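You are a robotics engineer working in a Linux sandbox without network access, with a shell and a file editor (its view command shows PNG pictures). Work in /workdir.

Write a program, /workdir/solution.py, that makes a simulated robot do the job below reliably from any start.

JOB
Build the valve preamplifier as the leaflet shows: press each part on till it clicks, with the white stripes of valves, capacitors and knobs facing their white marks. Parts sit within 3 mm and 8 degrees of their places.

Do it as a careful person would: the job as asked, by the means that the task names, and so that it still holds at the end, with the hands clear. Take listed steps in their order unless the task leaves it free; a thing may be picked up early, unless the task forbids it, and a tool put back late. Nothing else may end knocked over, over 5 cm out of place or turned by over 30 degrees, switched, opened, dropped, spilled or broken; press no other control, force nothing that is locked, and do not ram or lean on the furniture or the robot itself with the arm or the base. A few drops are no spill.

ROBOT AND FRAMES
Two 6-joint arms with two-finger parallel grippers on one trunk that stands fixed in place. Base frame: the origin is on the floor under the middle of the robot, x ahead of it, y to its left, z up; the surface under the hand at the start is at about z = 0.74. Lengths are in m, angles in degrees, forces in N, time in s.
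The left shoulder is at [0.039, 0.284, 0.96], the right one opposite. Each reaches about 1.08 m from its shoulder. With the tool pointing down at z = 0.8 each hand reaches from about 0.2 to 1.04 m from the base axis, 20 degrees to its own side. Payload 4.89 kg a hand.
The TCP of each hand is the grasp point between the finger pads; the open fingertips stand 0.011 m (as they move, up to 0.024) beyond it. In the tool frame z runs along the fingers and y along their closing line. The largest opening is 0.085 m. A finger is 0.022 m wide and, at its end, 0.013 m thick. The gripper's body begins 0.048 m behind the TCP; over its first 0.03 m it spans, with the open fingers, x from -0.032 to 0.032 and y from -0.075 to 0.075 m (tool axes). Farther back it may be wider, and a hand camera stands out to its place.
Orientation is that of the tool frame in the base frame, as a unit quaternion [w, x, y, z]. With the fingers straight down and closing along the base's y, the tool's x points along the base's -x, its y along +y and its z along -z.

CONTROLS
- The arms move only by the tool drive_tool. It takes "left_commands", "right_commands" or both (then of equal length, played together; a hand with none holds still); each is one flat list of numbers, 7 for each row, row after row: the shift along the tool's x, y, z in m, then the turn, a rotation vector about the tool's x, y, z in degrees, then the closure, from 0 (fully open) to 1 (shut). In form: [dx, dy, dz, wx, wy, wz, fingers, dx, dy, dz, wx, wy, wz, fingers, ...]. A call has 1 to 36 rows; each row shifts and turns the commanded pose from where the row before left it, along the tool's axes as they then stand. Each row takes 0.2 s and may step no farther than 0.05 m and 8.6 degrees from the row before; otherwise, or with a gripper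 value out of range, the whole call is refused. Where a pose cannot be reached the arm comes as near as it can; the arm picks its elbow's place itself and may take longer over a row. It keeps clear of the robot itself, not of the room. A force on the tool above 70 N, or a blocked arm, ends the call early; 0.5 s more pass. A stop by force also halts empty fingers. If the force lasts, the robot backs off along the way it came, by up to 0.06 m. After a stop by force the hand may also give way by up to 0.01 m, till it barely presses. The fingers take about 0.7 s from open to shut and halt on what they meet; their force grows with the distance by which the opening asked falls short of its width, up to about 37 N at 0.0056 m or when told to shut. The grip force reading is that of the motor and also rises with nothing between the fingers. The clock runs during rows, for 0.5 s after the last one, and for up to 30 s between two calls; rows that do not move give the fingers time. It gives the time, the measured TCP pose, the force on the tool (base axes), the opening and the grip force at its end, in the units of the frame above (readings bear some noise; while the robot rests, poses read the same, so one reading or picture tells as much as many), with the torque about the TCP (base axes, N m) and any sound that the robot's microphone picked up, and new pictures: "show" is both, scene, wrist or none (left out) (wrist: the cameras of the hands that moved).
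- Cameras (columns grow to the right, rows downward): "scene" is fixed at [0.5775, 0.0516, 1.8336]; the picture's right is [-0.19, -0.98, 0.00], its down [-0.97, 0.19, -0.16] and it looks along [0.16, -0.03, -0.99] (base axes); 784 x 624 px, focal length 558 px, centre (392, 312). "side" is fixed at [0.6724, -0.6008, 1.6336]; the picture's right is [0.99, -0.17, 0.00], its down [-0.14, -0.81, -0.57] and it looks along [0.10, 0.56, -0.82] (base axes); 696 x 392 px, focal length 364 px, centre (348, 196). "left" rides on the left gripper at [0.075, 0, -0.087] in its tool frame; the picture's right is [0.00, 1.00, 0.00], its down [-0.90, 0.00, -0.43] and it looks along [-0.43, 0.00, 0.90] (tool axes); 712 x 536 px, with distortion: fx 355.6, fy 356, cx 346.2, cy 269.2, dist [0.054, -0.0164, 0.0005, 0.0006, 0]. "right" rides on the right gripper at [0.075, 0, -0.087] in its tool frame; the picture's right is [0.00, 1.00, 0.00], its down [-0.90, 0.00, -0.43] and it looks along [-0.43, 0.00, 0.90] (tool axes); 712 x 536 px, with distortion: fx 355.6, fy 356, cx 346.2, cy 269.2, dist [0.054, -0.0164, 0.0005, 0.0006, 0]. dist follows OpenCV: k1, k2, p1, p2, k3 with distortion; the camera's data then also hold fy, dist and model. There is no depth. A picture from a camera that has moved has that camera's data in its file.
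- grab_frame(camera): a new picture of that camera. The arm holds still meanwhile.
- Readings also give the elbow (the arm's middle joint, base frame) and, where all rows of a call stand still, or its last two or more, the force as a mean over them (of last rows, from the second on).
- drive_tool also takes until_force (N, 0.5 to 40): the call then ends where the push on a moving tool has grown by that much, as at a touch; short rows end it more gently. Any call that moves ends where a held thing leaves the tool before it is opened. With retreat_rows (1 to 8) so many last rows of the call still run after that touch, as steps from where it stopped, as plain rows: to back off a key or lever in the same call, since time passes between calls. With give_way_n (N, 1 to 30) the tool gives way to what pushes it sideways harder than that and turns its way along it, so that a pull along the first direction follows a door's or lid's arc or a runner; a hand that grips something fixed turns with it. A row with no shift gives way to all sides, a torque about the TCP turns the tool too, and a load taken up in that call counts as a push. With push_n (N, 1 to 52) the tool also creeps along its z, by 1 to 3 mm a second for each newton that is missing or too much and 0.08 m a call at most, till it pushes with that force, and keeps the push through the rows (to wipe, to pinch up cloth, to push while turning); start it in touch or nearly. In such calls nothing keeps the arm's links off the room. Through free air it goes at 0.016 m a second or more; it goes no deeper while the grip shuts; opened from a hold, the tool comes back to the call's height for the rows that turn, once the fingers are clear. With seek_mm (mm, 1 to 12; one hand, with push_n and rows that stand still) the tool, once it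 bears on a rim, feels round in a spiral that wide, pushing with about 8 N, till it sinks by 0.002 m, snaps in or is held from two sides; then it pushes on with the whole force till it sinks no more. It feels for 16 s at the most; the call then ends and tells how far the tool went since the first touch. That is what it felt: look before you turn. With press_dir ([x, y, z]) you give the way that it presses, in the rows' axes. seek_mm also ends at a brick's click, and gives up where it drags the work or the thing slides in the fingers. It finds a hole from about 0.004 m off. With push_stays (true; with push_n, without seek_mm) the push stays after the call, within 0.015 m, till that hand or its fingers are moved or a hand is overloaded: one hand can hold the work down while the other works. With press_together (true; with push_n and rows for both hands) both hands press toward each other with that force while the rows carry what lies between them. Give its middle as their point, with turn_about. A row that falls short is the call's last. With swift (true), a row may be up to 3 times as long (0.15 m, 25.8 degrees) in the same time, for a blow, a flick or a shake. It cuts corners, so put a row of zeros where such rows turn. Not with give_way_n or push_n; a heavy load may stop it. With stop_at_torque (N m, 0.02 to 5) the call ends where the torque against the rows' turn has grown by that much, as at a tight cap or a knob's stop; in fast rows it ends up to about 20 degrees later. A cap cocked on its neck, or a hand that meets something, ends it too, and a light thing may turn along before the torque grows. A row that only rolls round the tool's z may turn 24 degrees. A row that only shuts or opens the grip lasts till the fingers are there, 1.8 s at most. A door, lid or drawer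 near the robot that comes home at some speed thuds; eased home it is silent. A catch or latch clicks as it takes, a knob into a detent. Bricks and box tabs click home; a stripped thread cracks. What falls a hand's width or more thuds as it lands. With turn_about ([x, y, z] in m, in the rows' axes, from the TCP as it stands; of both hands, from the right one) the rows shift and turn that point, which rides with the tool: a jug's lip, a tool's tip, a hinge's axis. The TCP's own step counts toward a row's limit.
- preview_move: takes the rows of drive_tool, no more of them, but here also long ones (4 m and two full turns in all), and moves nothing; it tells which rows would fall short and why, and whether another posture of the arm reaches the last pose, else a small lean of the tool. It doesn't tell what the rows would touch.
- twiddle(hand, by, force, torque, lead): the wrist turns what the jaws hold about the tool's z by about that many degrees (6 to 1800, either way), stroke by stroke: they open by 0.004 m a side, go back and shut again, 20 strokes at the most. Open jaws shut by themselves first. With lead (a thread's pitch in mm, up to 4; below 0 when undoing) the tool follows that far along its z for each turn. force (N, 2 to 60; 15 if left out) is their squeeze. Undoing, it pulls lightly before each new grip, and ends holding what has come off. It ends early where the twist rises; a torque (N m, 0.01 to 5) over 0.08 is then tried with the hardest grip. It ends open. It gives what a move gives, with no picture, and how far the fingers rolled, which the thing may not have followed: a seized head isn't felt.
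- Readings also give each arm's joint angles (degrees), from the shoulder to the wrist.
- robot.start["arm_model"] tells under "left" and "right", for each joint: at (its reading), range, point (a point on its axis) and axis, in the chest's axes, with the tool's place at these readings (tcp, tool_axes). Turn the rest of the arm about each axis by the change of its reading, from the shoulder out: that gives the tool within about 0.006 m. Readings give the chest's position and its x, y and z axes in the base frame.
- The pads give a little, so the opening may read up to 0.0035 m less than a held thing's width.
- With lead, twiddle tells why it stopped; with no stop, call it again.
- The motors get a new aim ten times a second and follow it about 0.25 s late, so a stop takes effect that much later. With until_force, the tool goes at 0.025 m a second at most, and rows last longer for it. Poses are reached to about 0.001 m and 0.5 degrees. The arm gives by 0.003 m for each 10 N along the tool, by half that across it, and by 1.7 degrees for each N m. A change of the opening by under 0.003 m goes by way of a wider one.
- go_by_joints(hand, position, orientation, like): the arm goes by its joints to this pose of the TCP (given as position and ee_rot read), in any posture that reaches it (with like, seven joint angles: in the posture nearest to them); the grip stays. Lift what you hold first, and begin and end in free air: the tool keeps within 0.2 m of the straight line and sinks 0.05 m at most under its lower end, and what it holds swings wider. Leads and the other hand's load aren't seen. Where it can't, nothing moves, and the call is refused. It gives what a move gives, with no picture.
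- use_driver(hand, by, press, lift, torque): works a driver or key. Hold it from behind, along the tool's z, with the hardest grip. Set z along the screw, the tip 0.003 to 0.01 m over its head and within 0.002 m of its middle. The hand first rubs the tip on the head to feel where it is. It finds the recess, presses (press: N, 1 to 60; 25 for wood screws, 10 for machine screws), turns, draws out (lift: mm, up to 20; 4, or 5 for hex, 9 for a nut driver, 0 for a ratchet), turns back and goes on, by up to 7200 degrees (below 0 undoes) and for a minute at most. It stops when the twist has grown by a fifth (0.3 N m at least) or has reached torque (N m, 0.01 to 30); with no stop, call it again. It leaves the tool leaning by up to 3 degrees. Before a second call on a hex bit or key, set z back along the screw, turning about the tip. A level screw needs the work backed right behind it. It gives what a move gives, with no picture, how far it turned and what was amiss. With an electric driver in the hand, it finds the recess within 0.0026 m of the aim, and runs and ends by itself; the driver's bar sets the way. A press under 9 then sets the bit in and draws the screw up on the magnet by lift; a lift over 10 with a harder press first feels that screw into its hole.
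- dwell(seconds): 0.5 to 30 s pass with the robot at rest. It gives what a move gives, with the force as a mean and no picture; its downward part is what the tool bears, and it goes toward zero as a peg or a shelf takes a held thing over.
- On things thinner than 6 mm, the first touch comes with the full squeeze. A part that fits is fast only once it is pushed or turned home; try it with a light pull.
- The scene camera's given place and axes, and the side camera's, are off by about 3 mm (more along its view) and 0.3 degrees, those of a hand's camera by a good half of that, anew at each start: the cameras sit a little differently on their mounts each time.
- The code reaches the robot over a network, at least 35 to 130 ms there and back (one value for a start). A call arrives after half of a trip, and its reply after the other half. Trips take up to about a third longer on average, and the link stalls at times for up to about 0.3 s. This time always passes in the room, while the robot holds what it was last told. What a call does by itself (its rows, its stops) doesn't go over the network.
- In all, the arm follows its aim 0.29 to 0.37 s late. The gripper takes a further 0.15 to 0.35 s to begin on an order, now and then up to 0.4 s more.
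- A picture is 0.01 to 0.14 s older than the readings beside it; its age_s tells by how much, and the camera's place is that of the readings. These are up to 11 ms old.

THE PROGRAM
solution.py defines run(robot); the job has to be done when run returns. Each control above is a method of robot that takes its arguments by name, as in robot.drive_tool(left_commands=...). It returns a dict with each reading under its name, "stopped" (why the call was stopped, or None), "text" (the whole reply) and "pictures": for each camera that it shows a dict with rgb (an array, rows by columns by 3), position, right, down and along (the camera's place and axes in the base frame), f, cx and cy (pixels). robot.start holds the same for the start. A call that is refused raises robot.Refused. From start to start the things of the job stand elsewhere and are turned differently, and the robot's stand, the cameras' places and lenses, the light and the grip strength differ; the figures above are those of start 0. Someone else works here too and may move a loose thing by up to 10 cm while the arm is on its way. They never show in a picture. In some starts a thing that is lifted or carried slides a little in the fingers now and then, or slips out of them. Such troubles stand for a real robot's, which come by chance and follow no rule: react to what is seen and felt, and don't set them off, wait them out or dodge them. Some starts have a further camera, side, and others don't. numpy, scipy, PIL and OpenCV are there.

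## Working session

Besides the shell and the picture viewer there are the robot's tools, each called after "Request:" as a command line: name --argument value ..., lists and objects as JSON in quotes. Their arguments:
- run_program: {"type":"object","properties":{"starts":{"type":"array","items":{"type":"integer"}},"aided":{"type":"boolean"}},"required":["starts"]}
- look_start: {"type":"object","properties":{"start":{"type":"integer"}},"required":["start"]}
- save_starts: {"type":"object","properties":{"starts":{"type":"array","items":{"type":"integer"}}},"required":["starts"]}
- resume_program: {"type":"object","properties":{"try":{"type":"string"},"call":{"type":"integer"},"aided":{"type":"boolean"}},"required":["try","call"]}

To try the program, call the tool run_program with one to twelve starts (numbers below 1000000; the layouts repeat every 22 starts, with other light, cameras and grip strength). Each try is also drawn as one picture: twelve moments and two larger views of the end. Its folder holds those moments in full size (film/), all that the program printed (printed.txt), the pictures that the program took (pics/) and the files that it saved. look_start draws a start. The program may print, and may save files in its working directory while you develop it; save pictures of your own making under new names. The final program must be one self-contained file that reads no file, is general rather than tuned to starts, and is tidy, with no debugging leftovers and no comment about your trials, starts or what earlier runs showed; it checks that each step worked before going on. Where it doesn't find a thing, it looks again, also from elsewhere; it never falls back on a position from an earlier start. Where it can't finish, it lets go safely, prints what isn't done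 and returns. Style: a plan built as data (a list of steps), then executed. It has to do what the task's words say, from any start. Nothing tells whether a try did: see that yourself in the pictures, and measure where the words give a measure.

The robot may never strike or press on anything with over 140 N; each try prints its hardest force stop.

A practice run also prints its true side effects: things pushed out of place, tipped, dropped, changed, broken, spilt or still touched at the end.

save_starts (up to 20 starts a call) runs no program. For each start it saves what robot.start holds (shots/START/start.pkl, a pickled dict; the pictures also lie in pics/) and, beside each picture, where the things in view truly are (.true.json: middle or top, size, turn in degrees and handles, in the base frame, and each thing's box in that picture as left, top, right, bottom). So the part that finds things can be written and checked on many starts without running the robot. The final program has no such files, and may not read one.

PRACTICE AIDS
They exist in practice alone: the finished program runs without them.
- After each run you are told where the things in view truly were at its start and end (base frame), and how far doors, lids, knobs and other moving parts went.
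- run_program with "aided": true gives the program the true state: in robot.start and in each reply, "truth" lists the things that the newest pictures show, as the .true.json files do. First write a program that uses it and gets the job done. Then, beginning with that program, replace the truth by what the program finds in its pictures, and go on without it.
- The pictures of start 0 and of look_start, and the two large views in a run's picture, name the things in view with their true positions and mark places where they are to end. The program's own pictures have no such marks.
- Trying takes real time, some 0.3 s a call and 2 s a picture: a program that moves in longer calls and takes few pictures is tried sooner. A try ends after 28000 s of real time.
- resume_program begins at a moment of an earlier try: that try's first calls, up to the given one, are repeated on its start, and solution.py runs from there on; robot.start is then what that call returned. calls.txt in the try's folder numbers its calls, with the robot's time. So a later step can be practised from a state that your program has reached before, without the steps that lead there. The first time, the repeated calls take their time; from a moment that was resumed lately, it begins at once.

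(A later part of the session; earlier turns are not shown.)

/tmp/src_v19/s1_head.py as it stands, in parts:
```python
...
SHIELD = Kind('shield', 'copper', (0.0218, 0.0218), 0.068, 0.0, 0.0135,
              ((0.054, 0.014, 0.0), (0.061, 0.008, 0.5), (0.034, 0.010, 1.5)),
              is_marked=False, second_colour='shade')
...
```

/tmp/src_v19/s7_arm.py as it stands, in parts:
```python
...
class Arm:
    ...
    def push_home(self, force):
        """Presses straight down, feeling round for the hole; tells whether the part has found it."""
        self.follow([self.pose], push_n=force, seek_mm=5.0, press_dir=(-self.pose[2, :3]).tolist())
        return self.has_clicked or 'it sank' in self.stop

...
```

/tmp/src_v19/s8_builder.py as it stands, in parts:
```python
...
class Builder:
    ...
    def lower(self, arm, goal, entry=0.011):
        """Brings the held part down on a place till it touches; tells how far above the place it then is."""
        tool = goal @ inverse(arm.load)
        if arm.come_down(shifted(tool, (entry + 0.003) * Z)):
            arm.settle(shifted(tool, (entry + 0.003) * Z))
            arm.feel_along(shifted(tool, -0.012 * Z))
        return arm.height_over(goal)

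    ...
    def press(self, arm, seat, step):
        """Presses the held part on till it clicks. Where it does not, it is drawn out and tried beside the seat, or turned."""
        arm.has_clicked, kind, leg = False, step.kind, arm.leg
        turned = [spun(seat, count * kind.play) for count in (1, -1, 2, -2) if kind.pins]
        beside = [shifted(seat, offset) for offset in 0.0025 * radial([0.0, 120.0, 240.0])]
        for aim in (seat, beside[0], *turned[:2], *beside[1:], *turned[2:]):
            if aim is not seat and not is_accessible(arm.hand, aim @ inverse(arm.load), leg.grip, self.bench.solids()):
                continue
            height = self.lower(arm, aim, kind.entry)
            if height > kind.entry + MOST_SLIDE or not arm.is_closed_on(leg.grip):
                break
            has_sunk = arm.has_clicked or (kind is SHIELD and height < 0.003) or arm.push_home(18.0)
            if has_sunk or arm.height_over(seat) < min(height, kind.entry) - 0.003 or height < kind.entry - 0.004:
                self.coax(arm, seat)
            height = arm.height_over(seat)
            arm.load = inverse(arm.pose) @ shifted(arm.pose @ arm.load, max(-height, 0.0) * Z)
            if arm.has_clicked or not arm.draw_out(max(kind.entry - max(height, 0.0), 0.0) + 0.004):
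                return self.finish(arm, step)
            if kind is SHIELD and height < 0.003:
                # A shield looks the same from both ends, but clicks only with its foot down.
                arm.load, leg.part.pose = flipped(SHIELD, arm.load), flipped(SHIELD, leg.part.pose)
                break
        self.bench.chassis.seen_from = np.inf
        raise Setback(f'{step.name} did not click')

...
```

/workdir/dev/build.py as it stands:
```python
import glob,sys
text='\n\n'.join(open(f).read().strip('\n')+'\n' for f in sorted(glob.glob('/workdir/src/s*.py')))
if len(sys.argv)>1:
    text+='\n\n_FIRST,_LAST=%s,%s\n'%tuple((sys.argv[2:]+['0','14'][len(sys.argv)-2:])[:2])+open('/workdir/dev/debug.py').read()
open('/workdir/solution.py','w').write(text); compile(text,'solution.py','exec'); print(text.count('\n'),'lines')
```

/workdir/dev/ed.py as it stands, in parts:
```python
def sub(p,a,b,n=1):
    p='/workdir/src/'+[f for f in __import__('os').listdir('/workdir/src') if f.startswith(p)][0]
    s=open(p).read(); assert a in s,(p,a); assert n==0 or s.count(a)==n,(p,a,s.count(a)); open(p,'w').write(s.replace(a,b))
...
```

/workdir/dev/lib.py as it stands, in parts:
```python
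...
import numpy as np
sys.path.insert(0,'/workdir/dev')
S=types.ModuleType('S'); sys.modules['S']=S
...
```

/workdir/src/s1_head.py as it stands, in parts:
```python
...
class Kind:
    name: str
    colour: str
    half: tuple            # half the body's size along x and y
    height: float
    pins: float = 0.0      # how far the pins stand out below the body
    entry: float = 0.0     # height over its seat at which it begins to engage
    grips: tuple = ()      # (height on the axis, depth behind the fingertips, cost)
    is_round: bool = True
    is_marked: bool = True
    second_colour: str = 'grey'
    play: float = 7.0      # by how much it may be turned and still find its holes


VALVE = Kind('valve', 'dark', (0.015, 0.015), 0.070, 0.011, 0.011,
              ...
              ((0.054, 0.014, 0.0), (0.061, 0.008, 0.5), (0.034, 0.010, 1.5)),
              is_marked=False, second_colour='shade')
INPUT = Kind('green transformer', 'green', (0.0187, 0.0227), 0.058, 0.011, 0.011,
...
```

```bash
cd /workdir; dev/dv <<'E'
import sys; sys.path.insert(0,'/workdir/dev')
from ed import *
sub('s1',"    play: float = 7.0      # by how much it may be turned and still find its holes\n","    play: float = 7.0      # by how much it may be turned and still find its holes\n    push: float = 18.0     # the force with which it is first pressed on\n")
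sub('s1',"is_marked=False, second_colour='shade')","is_marked=False, second_colour='shade', push=11.0)")
sub('s8',"            height = self.lower(arm, aim, kind.entry)\n","            pops = len(arm.pops)\n            height = self.lower(arm, aim, kind.entry)\n")
sub('s8',"or arm.push_home(18.0)","or arm.push_home(kind.push)")
sub('s8',"            if kind is SHIELD and height < 0.003:\n","            if kind is SHIELD and height < 0.003 and len(arm.pops) == pops:\n")
E
grep -n "def press" -A26 src/s8_builder.py; cat src/s6_planner.py
```

```text
284:    def press(self, arm, seat, step):
285-        """Presses the held part on till it clicks. Where it does not, it is drawn out and tried beside the seat, or turned."""
286-        arm.has_clicked, kind, leg = False, step.kind, arm.leg
287-        turned = [spun(seat, count * kind.play) for count in (1, -1, 2, -2) if kind.pins]
288-        beside = [shifted(seat, offset) for offset in 0.0025 * radial([0.0, 120.0, 240.0])]
289-        for aim in (seat, beside[0], *turned[:2], *beside[1:], *turned[2:]):
290-            if aim is not seat and not is_accessible(arm.hand, aim @ inverse(arm.load), leg.grip, self.bench.solids()):
291-                continue
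292-            pops = len(arm.pops)
293-            height = self.lower(arm, aim, kind.entry)
294-            if height > kind.entry + MOST_SLIDE or not arm.is_closed_on(leg.grip):
295-                break
296-            has_sunk = arm.has_clicked or (kind is SHIELD and height < 0.003) or arm.push_home(kind.push)
297-            if has_sunk or arm.height_over(seat) < min(height, kind.entry) - 0.003 or height < kind.entry - 0.004:
298-                self.coax(arm, seat)
299-            height = arm.height_over(seat)
300-            arm.load = inverse(arm.pose) @ shifted(arm.pose @ arm.load, max(-height, 0.0) * Z)
301-            if arm.has_clicked or not arm.draw_out(max(kind.entry - max(height, 0.0), 0.0) + 0.004):
302-                return self.finish(arm, step)
303-            if kind is SHIELD and height < 0.003 and len(arm.pops) == pops:
304-                # A shield looks the same from both ends, but clicks only with its foot down.
305-                arm.load, leg.part.pose = flipped(SHIELD, arm.load), flipped(SHIELD, leg.part.pose)
306-                break
307-        self.bench.chassis.seen_from = np.inf
308-        raise Setback(f'{step.name} did not click')
309-
310-    def coax(self, arm, seat):
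# ------------------------------------------------------------------ choosing grips and routes

HOVER = 0.10          # the hand comes down on a place from this high, and leaves it so
SLACK = 0.009         # the fingers open by this much more than a part is wide
REGRIP = 3.0          # the cost of setting a part down on the way
NUDGE = 3.0           # the cost of pushing it along the table
AWKWARD = 5.0         # the least cost of a grip that only serves to lay a part down elsewhere


@dataclass(frozen=True)
class Grip:
    tool: np.ndarray       # the tool's pose in the part's frame
    width: float           # between the pads when they hold the part
    opening: float         # between the pads as they come and go
    is_awkward: bool = False


@dataclass(frozen=True)
class Leg:
    """One carry: from where a part is to its seat, or to a resting place on the way there."""
    part: Thing
    hand: str
    grip: Grip
    goal: np.ndarray
    is_last: bool
    cost: float


@dataclass(frozen=True)
class Nudge:
    """A push with the shut fingers, which slides or rolls a part to where it can be gripped."""
    part: Thing
    hand: str
    tool: np.ndarray       # where the hand comes down
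    way: np.ndarray        # by how much the part is to move


def side_grips(kind):
    """Grips across a part, with the pads flat on its sides, and their costs. Those from below mirror those from above."""
    azimuths = range(0, 360, 15 if kind.is_round else 90)
    for (height, depth, cost), azimuth, tilt in itertools.product(kind.grips, azimuths, range(-165, 181, 15)):
        width, rotation = 2 * kind.half[azimuth % 180 == 0], turn(Z, azimuth) @ DOWNWARD @ turn(Y, tilt)
        height = kind.height - height if abs(tilt) > 90 else height
        tool = pose_at(height * Z + (depth - fingertip(width)) * rotation[:, 2], rotation)
        yield Grip(tool, width, width + SLACK), cost + 0.5 * (min(abs(tilt), 180 - abs(tilt)) / 45.0) ** 2


def skewed_grips(kind, half):
    """Shallow grips across a part that lies with its x down: near an end, or askew, so that it turns as the fingers close."""
    heights, width = (0.005, kind.height / 2, kind.height - 0.005), 2 * half[1]
    depths = (0.006, 0.002) if kind.is_round else (0.016 - half[0], 0.010 - half[0])
    for height, depth, lean, flip, skew in itertools.product(
            heights, depths, np.arange(-50.0, 51.0, 10.0), (1, -1), np.arange(-36.0, 37.0, 12.0)):
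        along = turn(Y, lean) @ X
        rotation = turn(X, skew) @ np.stack([cross(flip * Y, along), flip * Y, along], axis=1)
        span = width / np.cos(np.radians(skew)) + 0.022 * abs(np.tan(np.radians(skew)))
        middle = height * Z + min(depth, 0.0) * X
        tool = pose_at(middle + (max(depth, 0.0) - fingertip(width)) * rotation[:, 2], rotation)
        if height == heights[1] or not skew:
            yield Grip(tool, width, span + SLACK), (depth == depths[1]) + 0.5 * (height != heights[1]) + (skew / 24.0) ** 2


def end_grips(kind, half):
    """Grips on both ends of a part that lies with its x down, above its pins or on their tips."""
    rim = 0.0063 if kind is CAPACITOR else half[0] - 0.010
    holds = [(kind.height, -rim, aside, 6.0 + 100.0 * abs(aside)) for aside in (-0.009, 0.0, 0.009)]
    holds += [(kind.height + kind.pins, depth, aside, cost + 200.0 * abs(aside)) for depth, cost in ((0.008, 1.0), (0.004, 2.0))
              for aside in (-0.003, 0.0, 0.003) if kind is CAPACITOR]
    for (span, depth, aside, cost), lean, flip, skew in itertools.product(
            holds, np.arange(-55.0, 56.0, 5.0), (1, -1), np.arange(-24.0, 25.0, 8.0)):
        rotation = turn(X, skew) @ np.stack([cross(flip * Z, radial(lean)), flip * Z, radial(lean)], axis=1)
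        tool = pose_at((kind.height - span / 2) * Z + rotation @ [aside, 0.0, depth - fingertip(span)], rotation)
        yield Grip(tool, span, span + SLACK + 0.00025 * abs(skew)), cost + (skew / 16.0) ** 2


def awkward_grips(kind):
    """The grips that only serve to move a lying part, for each side on which it may lie."""
    for spin, half in ((0.0, kind.half), (90.0, kind.half[::-1]))[:1 if kind.is_round else 2]:
        for grip, cost in itertools.chain(skewed_grips(kind, half), () if kind is VALVE else end_grips(kind, half)):
            if grip.opening < FULL_OPENING:
                yield replace(grip, tool=spun(np.eye(4), spin) @ grip.tool), AWKWARD + cost


@lru_cache(maxsize=None)
def grips_of(kind):
    """All grips that leave the part clear of the gripper's links, as arrays: tool poses, widths and openings, costs."""
    body, grips = Solid(np.eye(4), kind.half, 0.0, kind.height, kind.is_round), []
    for grip, cost in itertools.chain(side_grips(kind), awkward_grips(kind)):
        centres, radii = hand_balls(round(grip.width, 3), round(fingertip(grip.width), 4))
        behind = centres[:, 2] < fingertip(grip.width) - 0.040
        if np.min(body.distance(apply(grip.tool, centres[behind])) - radii[behind]) > 0.0005:
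            grips.append((grip.tool, (grip.width, grip.opening), cost))
    return tuple(np.array(column) for column in zip(*grips))


def access_costs(hand, tools, width, opening, solids, own):
    """What it costs to come down to each tool pose with open fingers; infinite where the hand cannot."""
    costs = np.full(len(tools), np.inf)
    lifts = np.array([0.0, HOVER, 0.02, 0.05])
    alive = np.nonzero(tools[:, 2, 2] < -0.15)[0]
    for lift in lifts[:2]:
        alive = alive[within_limits(inverse_kinematics(hand, shifted(tools[alive], lift * Z)))]
    costs[alive] = 0.0
    for lift in lifts:
        if not len(alive):
            break
        poses = shifted(tools[alive], lift * Z)
        joints = inverse_kinematics(hand, poses)
        centres, radii = robot_balls(hand, poses, joints, opening, fingertip(width))
        is_pad = radii == 0.0
        gaps = np.minimum(clearance(centres[:, is_pad], radii[is_pad], solids, 0.008),
                          clearance(centres[:, ~is_pad], radii[~is_pad], solids + own_body(hand), 0.011) - 0.003)
        cost = 3.0 * (1.0 - gaps / 0.008) ** 2 + 0.04 * np.maximum(30.0 - joints[:, 2], 0.0) + 0.002 * np.abs(joints[:, 5])
        cost[(gaps < 0.0015) | (clearance(centres, radii, own, 0.001) < 0.001)] = np.inf
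        costs[alive] = np.maximum(costs[alive], cost)
        alive = alive[np.isfinite(cost)]
    return costs


def is_accessible(hand, tool, grip, solids):
    return np.isfinite(access_costs(hand, tool[None], grip.width, grip.opening, solids, [])[0])


def grip_costs(kind, poses, solids, wanted):
    """The cost of each wanted grip, with each hand, on a part at each of these poses, which differ only in yaw."""
    grips, gaps, _ = grips_of(kind)
    costs = np.full((len(poses), len(SIDES), len(grips)), np.inf)
    own = Thing(kind, poses[0]).solids() if len(poses) == 1 or (kind.is_round and abs(poses[0][2, 2]) > 0.98) else ()
    for gap in np.unique(gaps[wanted], axis=0):
        chosen = wanted & np.all(gaps == gap, axis=1)
        tools = (np.array(poses)[:, None] @ grips[chosen]).reshape(-1, 4, 4)
        keys = np.round(tools[:, :3].reshape(-1, 12), 4) @ np.sqrt(np.arange(2.0, 14.0)) ** np.pi
        _, firsts, copies = np.unique(keys, return_index=True, return_inverse=True)
        for index, hand in enumerate(SIDES):
            costs[:, index, chosen] = access_costs(hand, tools[firsts], *gap, solids, own)[copies].reshape(len(poses), -1)
    return costs.reshape(len(poses), -1)


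def level_spin(part):
    """The spin that suits the way in which grips are laid out: a lying part's x (or a box's y) down, an upturned one's x ahead."""
    if abs(part.pose[2, 2]) > 0.98:
        return bearing(part.pose[0, :3]) if part.kind.is_round and not part.is_upright else 0.0
    return bearing(-part.pose[2, :3]) if part.kind.is_round else 180.0 * (part.pose[2, :2].sum() > 0.0)


def pick_costs(part, solids):
    """The cost of each grip, with each hand, on a part where it is. Awkward grips count only if no other is cheap."""
    (grips, _, own_costs), pose = grips_of(part.kind), spun(part.pose, level_spin(part))
    tools, tip = (pose @ grips)[:, :3], [0.0, 0.0, 0.02, 1.0]
    doubts = 4.0 * sum((length((tools - snag[:3]) @ tip) < 0.006) * (np.abs(tools[:, :, 1] @ snag[:3, 1]) > 0.94)
                       for snag in part.snags) ** 2
    for limit in (AWKWARD, np.inf):
        costs = grip_costs(part.kind, [pose], solids, own_costs < limit)[0] + np.tile(own_costs + doubts, len(SIDES))
        if costs.min() < AWKWARD or not part.is_lying:
            break
    return costs


def free_spots(bench, solids, count=8):
    """Roomy places on the bare table, well apart and away from its edge."""
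    is_bare = cv2.erode(bench.ground.is_bare.astype(np.uint8), np.ones((7, 7))) > 0
    grid = bench.ground.cells[is_bare][::2]
    grid = grid[(grid[:, 0] < 0.95) & (np.abs(grid[:, 1]) < 0.57)]
    room = np.min([solid.distance(grid + 0.01 * Z) for solid in solids], axis=0)
    inset = -bench.table.distance(grid)
    merit = np.minimum(room, 0.085) + 0.7 * np.minimum(inset, 0.14) - 0.25 * grid[:, 0] - 0.04 * np.abs(grid[:, 1])
    merit[(inset < 0.07) | (room < 0.045)] = -np.inf
    spots = []
    while len(spots) < count and np.isfinite(merit.max()):
        spots.append(grid[merit.argmax()])
        merit[length(grid - spots[-1]) < 0.11] = -np.inf
    return spots


def resting_places(bench, part, solids):
    """Groups of poses in which a part can be set down; those of a group differ only in yaw."""
    kind, yaws = part.kind, turn(Z, np.arange(0.0, 360.0, 15.0))
    spots = free_spots(bench, solids)
    if kind is CAPACITOR:
        feet = [hole for hole, (_, _, radius) in zip(holes_of(bench.board), BOARD_HOLES)
                if radius < kind.half[0] - 0.001 and all(solid.distance(hole + 0.026 * Z) > 0.02 for solid in solids)]
    else:
        feet = [spot + kind.pins * Z for spot in spots]
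    groups = [pose_at(foot, yaws) for foot in feet]
    if not part.is_upright:
        side = int(not kind.is_round and abs(part.pose[2, 1]) > 0.7)
        lying = yaws @ turn(Y, 90.0) @ turn(Z, -90.0 * side)
        groups += [pose_at(spot + kind.half[side] * Z - lying[:, :, 2] * kind.height / 2, lying) for spot in spots]
    if part.pose[2, 2] < -0.98:
        groups += [pose_at(spot + kind.height * Z, yaws @ DOWNWARD) for spot in spots[:4]]
    return groups


def plan_leg(bench, part, step, bound=np.inf, is_early=False):
    """The first carry of the cheapest route to the step's seat; None if there is none under the bound.

    A part that is moved early only goes to a place where the finished build would leave it in reach.
    """
    kind, spin, solids = part.kind, level_spin(part), bench.solids(part)
    grips, gaps, own_costs = grips_of(kind)
    start = pick_costs(part, solids)
    if start.min() >= bound:
        return None
    is_exact = own_costs < AWKWARD
    is_wanted = is_exact | np.isin(np.arange(len(grips)), np.argsort(start)[:4] % len(grips))
    own_costs = np.tile(own_costs, len(SIDES))
    seats = spun(bench.seat(step), [spin] if kind.is_marked else np.arange(0.0, 360.0, 15.0 if kind.is_round else 180.0))
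    seat_costs = grip_costs(kind, seats, solids, is_exact)
    finish = seat_costs.min(axis=0)
    direct = finish if (part.knows_face or not kind.is_marked) and not is_early else np.full(len(start), np.inf)
    via, places, rests = np.full(len(start), np.inf), np.zeros((0, 4, 4)), np.zeros((0, len(start)))
    ideal = start.min() + REGRIP + np.min(own_costs + finish)
    if is_early:
        solids = solids + part.solids() + solids_of(Thing(later.kind, bench.seat(later)) for later in PLAN)
    for group in resting_places(bench, part, solids) if ideal < min(bound, np.min(start + direct)) else ():
        places = np.concatenate([places, group])
        rests = np.vstack([rests, grip_costs(kind, group, solids, is_exact if group[0, 2, 2] > 0.9 else is_wanted)])
        extra = REGRIP + 2.0 * (places[:, 2, 2] < 0.9)
        if kind.is_marked and not part.knows_face:
            # The unseen side is turned toward the robot, and in any case away from where it is.
            extra = extra + 0.7 * (1.0 + places[:, 0, 0]) + 3.0 * (places[:, :3, 0] @ spun(part.pose, spin)[:3, 0] > 0.55)
        for _ in range(4):
            totals = rests + (extra + np.min(rests + own_costs + np.minimum(finish, via), axis=1))[:, None]
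            via = totals.min(axis=0)
        if np.min(start + via) < ideal + 1.5 + 0.01 * len(places):
            break
    costs = start + np.minimum(direct, via)
    best = np.argmin(costs)
    if costs[best] >= bound:
        return None
    hand, index = divmod(best, len(grips))
    is_last = direct[best] <= via[best]
    goal = seats[seat_costs[:, best].argmin()] if is_last else places[totals[:, best].argmin()]
    grip = Grip(spun(np.eye(4), spin) @ grips[index], *gaps[index], not is_exact[index])
    return Leg(part, list(SIDES)[hand], grip, spun(goal, -spin), is_last, costs[best])


def best_leg(bench, parts, step):
    best = None
    for part in sorted(parts, key=lambda part: (not part.is_upright, part.setbacks)):
        leg = plan_leg(bench, part, step, best.cost + 2.0 * (best.part.setbacks - part.setbacks) if best else np.inf)
        best = leg or best
    return best


def early_leg(bench, part):
    return plan_leg(bench, part, bench.open_steps(part.kind)[0], is_early=True)


PUSH_TURNS = np.array([turn(Z, yaw) @ turn(Y, tilt) @ turn(Z, roll) @ DOWNWARD for yaw in range(0, 360, 15)
                       for tilt in (8, 18, 28, 38, 50) for roll in range(0, 360, 30)])
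RUN_UP = 0.005        # the gap between the fingers and a part before they push it
MOST_NUDGES = 4


def push_starts(part, skin, heading, height):
    """Poses of the shut hand just behind a part, with its tip so high, in which the fingers do not overhang the part."""
    turns = PUSH_TURNS[PUSH_TURNS[:, :, 2] @ heading > -0.25]
    centres, radii = hand_balls(0.0, round(fingertip(0.0), 4))
    points, along = centres[radii == 0.0] @ np.swapaxes(turns, 1, 2), turns[:, :, 2]
    rises = height - points[..., 2].min(axis=1)
    places = part.centre + along * ((rises - height - 0.007) / along[:, 2])[:, None]
    places[:, 2] = skin[:, 2].min() + rises
    points = points + places[:, None]
    lead = np.where(points[..., 2] < skin[:, 2].max() + 0.003, points @ heading, -np.inf).max(axis=1)
    return pose_at(places + ((skin @ heading).min() - RUN_UP - lead)[:, None] * heading, turns)


def plan_nudge(bench, part):
    """The push after which a part is cheapest to grip; None if none is worth its cost."""
    solids, skin = bench.solids(part), part.skin()
    bound = pick_costs(part, solids).min() - NUDGE
    if bound < AWKWARD or part.nudges >= MOST_NUDGES:
        return None
    lengthwise = part.pose[:3, 2] if part.is_lying else part.pose[:3, 0]
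    headings = radial(bearing(lengthwise) + np.arange(0.0, 360.0, 30.0 if part.kind.is_round and not part.is_lying else 90.0))
    least_gap, best = min(min(solid.distance(skin).min() for solid in solids) - 0.001, 0.002), None
    for heading in headings:
        tools = np.concatenate([push_starts(part, skin, heading, height) for height in (0.007, 0.012, 0.016)])
        costs = np.array([access_costs(hand, tools, 0.0, 0.0, solids, part.solids()) for hand in SIDES])
        costs += 40.0 * (tools[:, 2, 3] + fingertip(0.0) * tools[:, 2, 2] - skin[:, 2].min())
        for distance in np.arange(0.015, 0.125, 0.015):
            moved = Thing(part.kind, shifted(part.pose, distance * heading))
            if (min(solid.distance(skin + distance * heading).min() for solid in solids) < least_gap
                    or bench.table.distance(moved.centre) > max(bench.table.distance(part.centre), -0.06)
                    or any(slab.is_under(part.centre) != slab.is_under(moved.centre) for slab in bench.slabs())):
                break
            for row, hand in zip(costs, SIDES):
                alive = np.isfinite(row)
                ends = shifted(tools[alive], (distance + RUN_UP) * heading)
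                row[alive] += 0.2 * access_costs(hand, ends, 0.0, 0.0, solids, [])
            if not np.isfinite(costs.min()):
                break
            cost = costs.min() + pick_costs(moved, solids).min() + 15.0 * distance
            if cost < bound:
                hand, index = np.unravel_index(costs.argmin(), costs.shape)
                bound, best = cost, Nudge(part, list(SIDES)[hand], tools[index], distance * heading)
    return best


def soon_shut_in(bench):
    """The loose parts near the chassis that are awkward to grip, or will be much harder to grip when their turn comes."""
    solids = bench.solids(*bench.loose)
    for part in bench.loose:
        if bench.chassis.solids()[0].distance(part.centre) < 0.16:
            last = max(index for index, step in enumerate(PLAN) if step.kind is part.kind)
            built = solids_of(Thing(step.kind, bench.seat(step)) for step in PLAN[:last] if step not in bench.done)
            near_misses = [twisted(part.pose, np.array([ahead, 0.0, 0.0, 0.0, 0.0, yaw]), part.centre)
                           for ahead, yaw in itertools.product((-0.002, 0.002), (-0.06, 0.06))]
            later = max(pick_costs(replace(part, pose=pose), solids + built).min() for pose in near_misses)
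            if later > 3.5 and later > min(pick_costs(part, solids).min() + 1.5, AWKWARD):
                yield part


def in_the_way_of(bench, part):
    """The loose parts round one that cannot be gripped because of them, the most hindering first."""
    others = [other for other in bench.loose if other is not part and length(other.centre - part.centre) < 0.28]
    if not np.isfinite(pick_costs(part, bench.solids(part, *others)).min()):
        return []
    return sorted(others, key=lambda other: (pick_costs(part, bench.solids(part, other)).min(),
                                             length(other.centre - part.centre)))


def on_the_seat(bench, step):
    """The loose parts that take up some of the room that a step's part needs."""
    skin = Thing(step.kind, bench.seat(step)).skin()
    return [part for part in bench.loose if part.solids()[0].distance(skin).min() < 0.002]


def worthwhile_moves(bench, parts, step):
    """The moves that would further a step, the most urgent first; None stands for one that cannot be made."""
    intruders = on_the_seat(bench, step)
    yield from (early_leg(bench, other) for other in intruders if other not in parts)
    parts = [part for part in parts if part in intruders] or parts
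    leg = best_leg(bench, parts, step)
    if leg is None:
        yield from (early_leg(bench, other) for part in parts for other in in_the_way_of(bench, part))
        yield from (plan_nudge(bench, part) for part in parts)
    elif leg.is_last:
        for other in soon_shut_in(bench):
            if other is not leg.part:
                yield plan_nudge(bench, other) or early_leg(bench, other)
    elif leg.grip.is_awkward:
        yield plan_nudge(bench, leg.part)
    yield leg


def choose_move(bench, parts, step):
    """The next carry or nudge for a step: of one of these parts, or first of one that is in the way or would be shut in."""
    move = next(filter(None, worthwhile_moves(bench, parts, step)), None)
    if move is None:
        for part in parts:
            part.forget()
        raise Setback(f'no grip brings a {step.kind.name} to its seat')
    return move


# ------------------------------------------------------------------ choosing where to look from

LOOK_TURNS = np.array([turn(Z, yaw) @ DOWNWARD @ turn(Y, tilt) @ turn(X, lean) for yaw in range(0, 360, 20)
                       for tilt in range(-75, 31, 15) for lean in (-25, 0, 25)])
LOW_AIR = Solid(pose_at([1.0, 0.0, TABLE]), (0.45, 1.0), 0.0, 0.07)      # where an unknown thing might stand


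def look_poses(hand, target, distances, solids):
    """Tool poses from which the hand's camera looks at a point: poses, joint angles and the camera's places."""
    tools = np.concatenate([pose_at(target - LOOK_TURNS @ (CAMERA_SEAT + distance * CAMERA_AXIS), LOOK_TURNS)
                            for distance in distances])
    joints = inverse_kinematics(hand, tools)
    usable = within_limits(joints) & (joints[:, 2] > 20.0) & (tools[:, 2, :3] @ CAMERA_AXIS < -0.45)
    if usable.any():
        balls = robot_balls(hand, tools[usable], joints[usable], FULL_OPENING)
        usable[usable] = clearance(*balls, [*solids, *own_body(hand), LOW_AIR]) > 0.02
    tools = tools[usable]
    return tools, joints[usable], tools[:, :3, 3] + tools[:, :3, :3] @ CAMERA_SEAT


def open_questions(part):
    """Points of a part, with their normals, whose sight would tell what is still unknown about it."""
    kind, points, normals = part.kind, [], []
    if not part.knows_top and kind not in (VALVE, SHIELD):
        points += [kind.height * Z, 0.0 * Z] * 6
        normals += [Z, -Z] * 6
    if not part.knows_face and kind.is_marked:
        if kind in KNOBS or (kind is CAPACITOR and part.is_upright):
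            sides, height = [Z], kind.height
        else:
            sides, height = part.unseen_sides, 0.011 if kind is VALVE else 0.03
        points += [height * Z + side * [*kind.half, 0.0] for side in sides]
        normals += list(sides)
    points, normals = np.reshape(points, (-1, 3)), np.reshape(normals, (-1, 3))
    return apply(part.pose, points + 0.001 * normals), normals @ part.pose[:3, :3].T


def plan_look(bench, part, postures):
    """The hand and tool pose that best show a part and what is unknown about it; None if none would help."""
    solids = bench.solids(part)
    near = [solid for solid in solids if solid.distance(part.centre) < 0.12]
    points, normals = open_questions(part)
    skin = part.solids()[0].skin(0.03)
    best = None
    for hand, (posture, is_active) in postures.items():
        tools, joints, eyes = look_poses(hand, part.centre, (0.17, 0.21, 0.25), solids + part.solids())
        ways = unit(eyes[:, None] - points)
        telling = ramp(np.sum(ways * normals, axis=-1), 0.3, 0.6)
        effort = (np.abs(joints - posture).max(axis=1) / 150.0 + 0.6 * (not is_active)
                  + 10.0 * length(eyes - part.centre) + 1.5 * (1.0 - unit(eyes - part.centre)[:, 2]))
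        for eye in part.looks:
            effort += 5.0 * ramp(-angle_between(eyes - part.centre, eye - part.centre), -35.0, -10.0)
        gains = 10.0 * telling.sum(axis=1) / max(telling.shape[1], 1)
        for index in np.argsort(effort - gains)[:120]:
            if best and gains[index] - effort[index] < best[0]:
                break
            hidden = np.zeros(len(points) + len(skin), bool)
            for solid in near:
                hidden |= solid.hides(eyes[index], np.vstack([points, skin + 0.002 * Z]))
            gain = 10.0 * (telling[index] @ ~hidden[:len(points)]) / max(len(points), 1)
            merit = gain - effort[index] - 6.0 * hidden[len(points):].mean()
            if (gain > 0.5 or part.seen_from > CLOSE or not part.knows_stance) and (best is None or merit > best[0]):
                best = merit, hand, tools[index], eyes[index]
    return best and best[1:]


# ------------------------------------------------------------------ paths through free air

def smoothstep(value):
    value = np.clip(value, 0.0, 1.0)
    return value * value * (3.0 - 2.0 * value)


def plan_path(hand, start, goal, width, solids, load):
    """Tool poses from one pose to another, by the joints, raised or drawn in where things are in the way."""
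    first, last = inverse_kinematics(hand, start), inverse_kinematics(hand, goal)
    share, best, solids = np.linspace(0.0, 1.0, 61)[:, None], None, solids + own_body(hand)
    for rise, draw in ((0, 0), (3, 0), (6, 0), (10, 0), (5, 15), (15, 0), (10, 30), (20, 20)):
        delay = 0.12 if rise else 0.0
        detour = np.array([0.0, -rise - 0.55 * draw, draw, -rise + 0.45 * draw, 0.0, 0.0])
        joints = (first + (last - first) * smoothstep((share - delay) / (1.0 - 2.0 * delay))
                  + detour * smoothstep(np.minimum(share, 1.0 - share) / 0.3))
        tools = forward_kinematics(hand, joints)[0]
        centres, radii = robot_balls(hand, tools, joints, width, load=load)
        gaps = clearance(centres, radii, [*solids, LOW_AIR])
        shortfall = min(0.02, gaps[0] - 0.002, gaps[-1] - 0.002) - gaps.min()
        if best is None or shortfall < best[0]:
            best = shortfall, joints, clearance(centres, radii, solids)[1:].min() - min(gaps[0], 0.002)
        if shortfall <= 0.0:
            break
    if best[2] < 0.0:
        raise Setback('there is no free way for the arm')
    return best[1]


def plan_lift(hand, start, width, solids, load, table):
    """The corners of a way up for a gripped part. From near the table's edge or its back, it slants toward the middle."""
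    depth = local(table.pose, start[:3, 3])[0]
    aside = np.clip(np.clip(depth, -0.15, 0.0) - depth, -0.10, 0.10) * table.pose[:3, 0]
    for height, share in ((0.025, 1.0), (0.05, 1.0), (0.025, 0.5), (0.075, 1.0), (0.05, 0.5), (0.075, 0.5)):
        tools = shifted(start, np.linspace(height * Z, HOVER * Z + share * aside, 16))
        joints = inverse_kinematics(hand, tools)
        gaps = clearance(*robot_balls(hand, tools, joints, width, load=load), solids + own_body(hand))
        if share * length(aside) > 0.03 and within_limits(joints).all() and gaps.min() > 0.015:
            return [tools[0], tools[-1]]
    return [shifted(start, HOVER * Z)]
```

```bash
cd /workdir; python3 dev/build.py debug; rm -rf /tmp/src_v20; cp -r src /tmp/src_v20
```

```text
2528 lines
```

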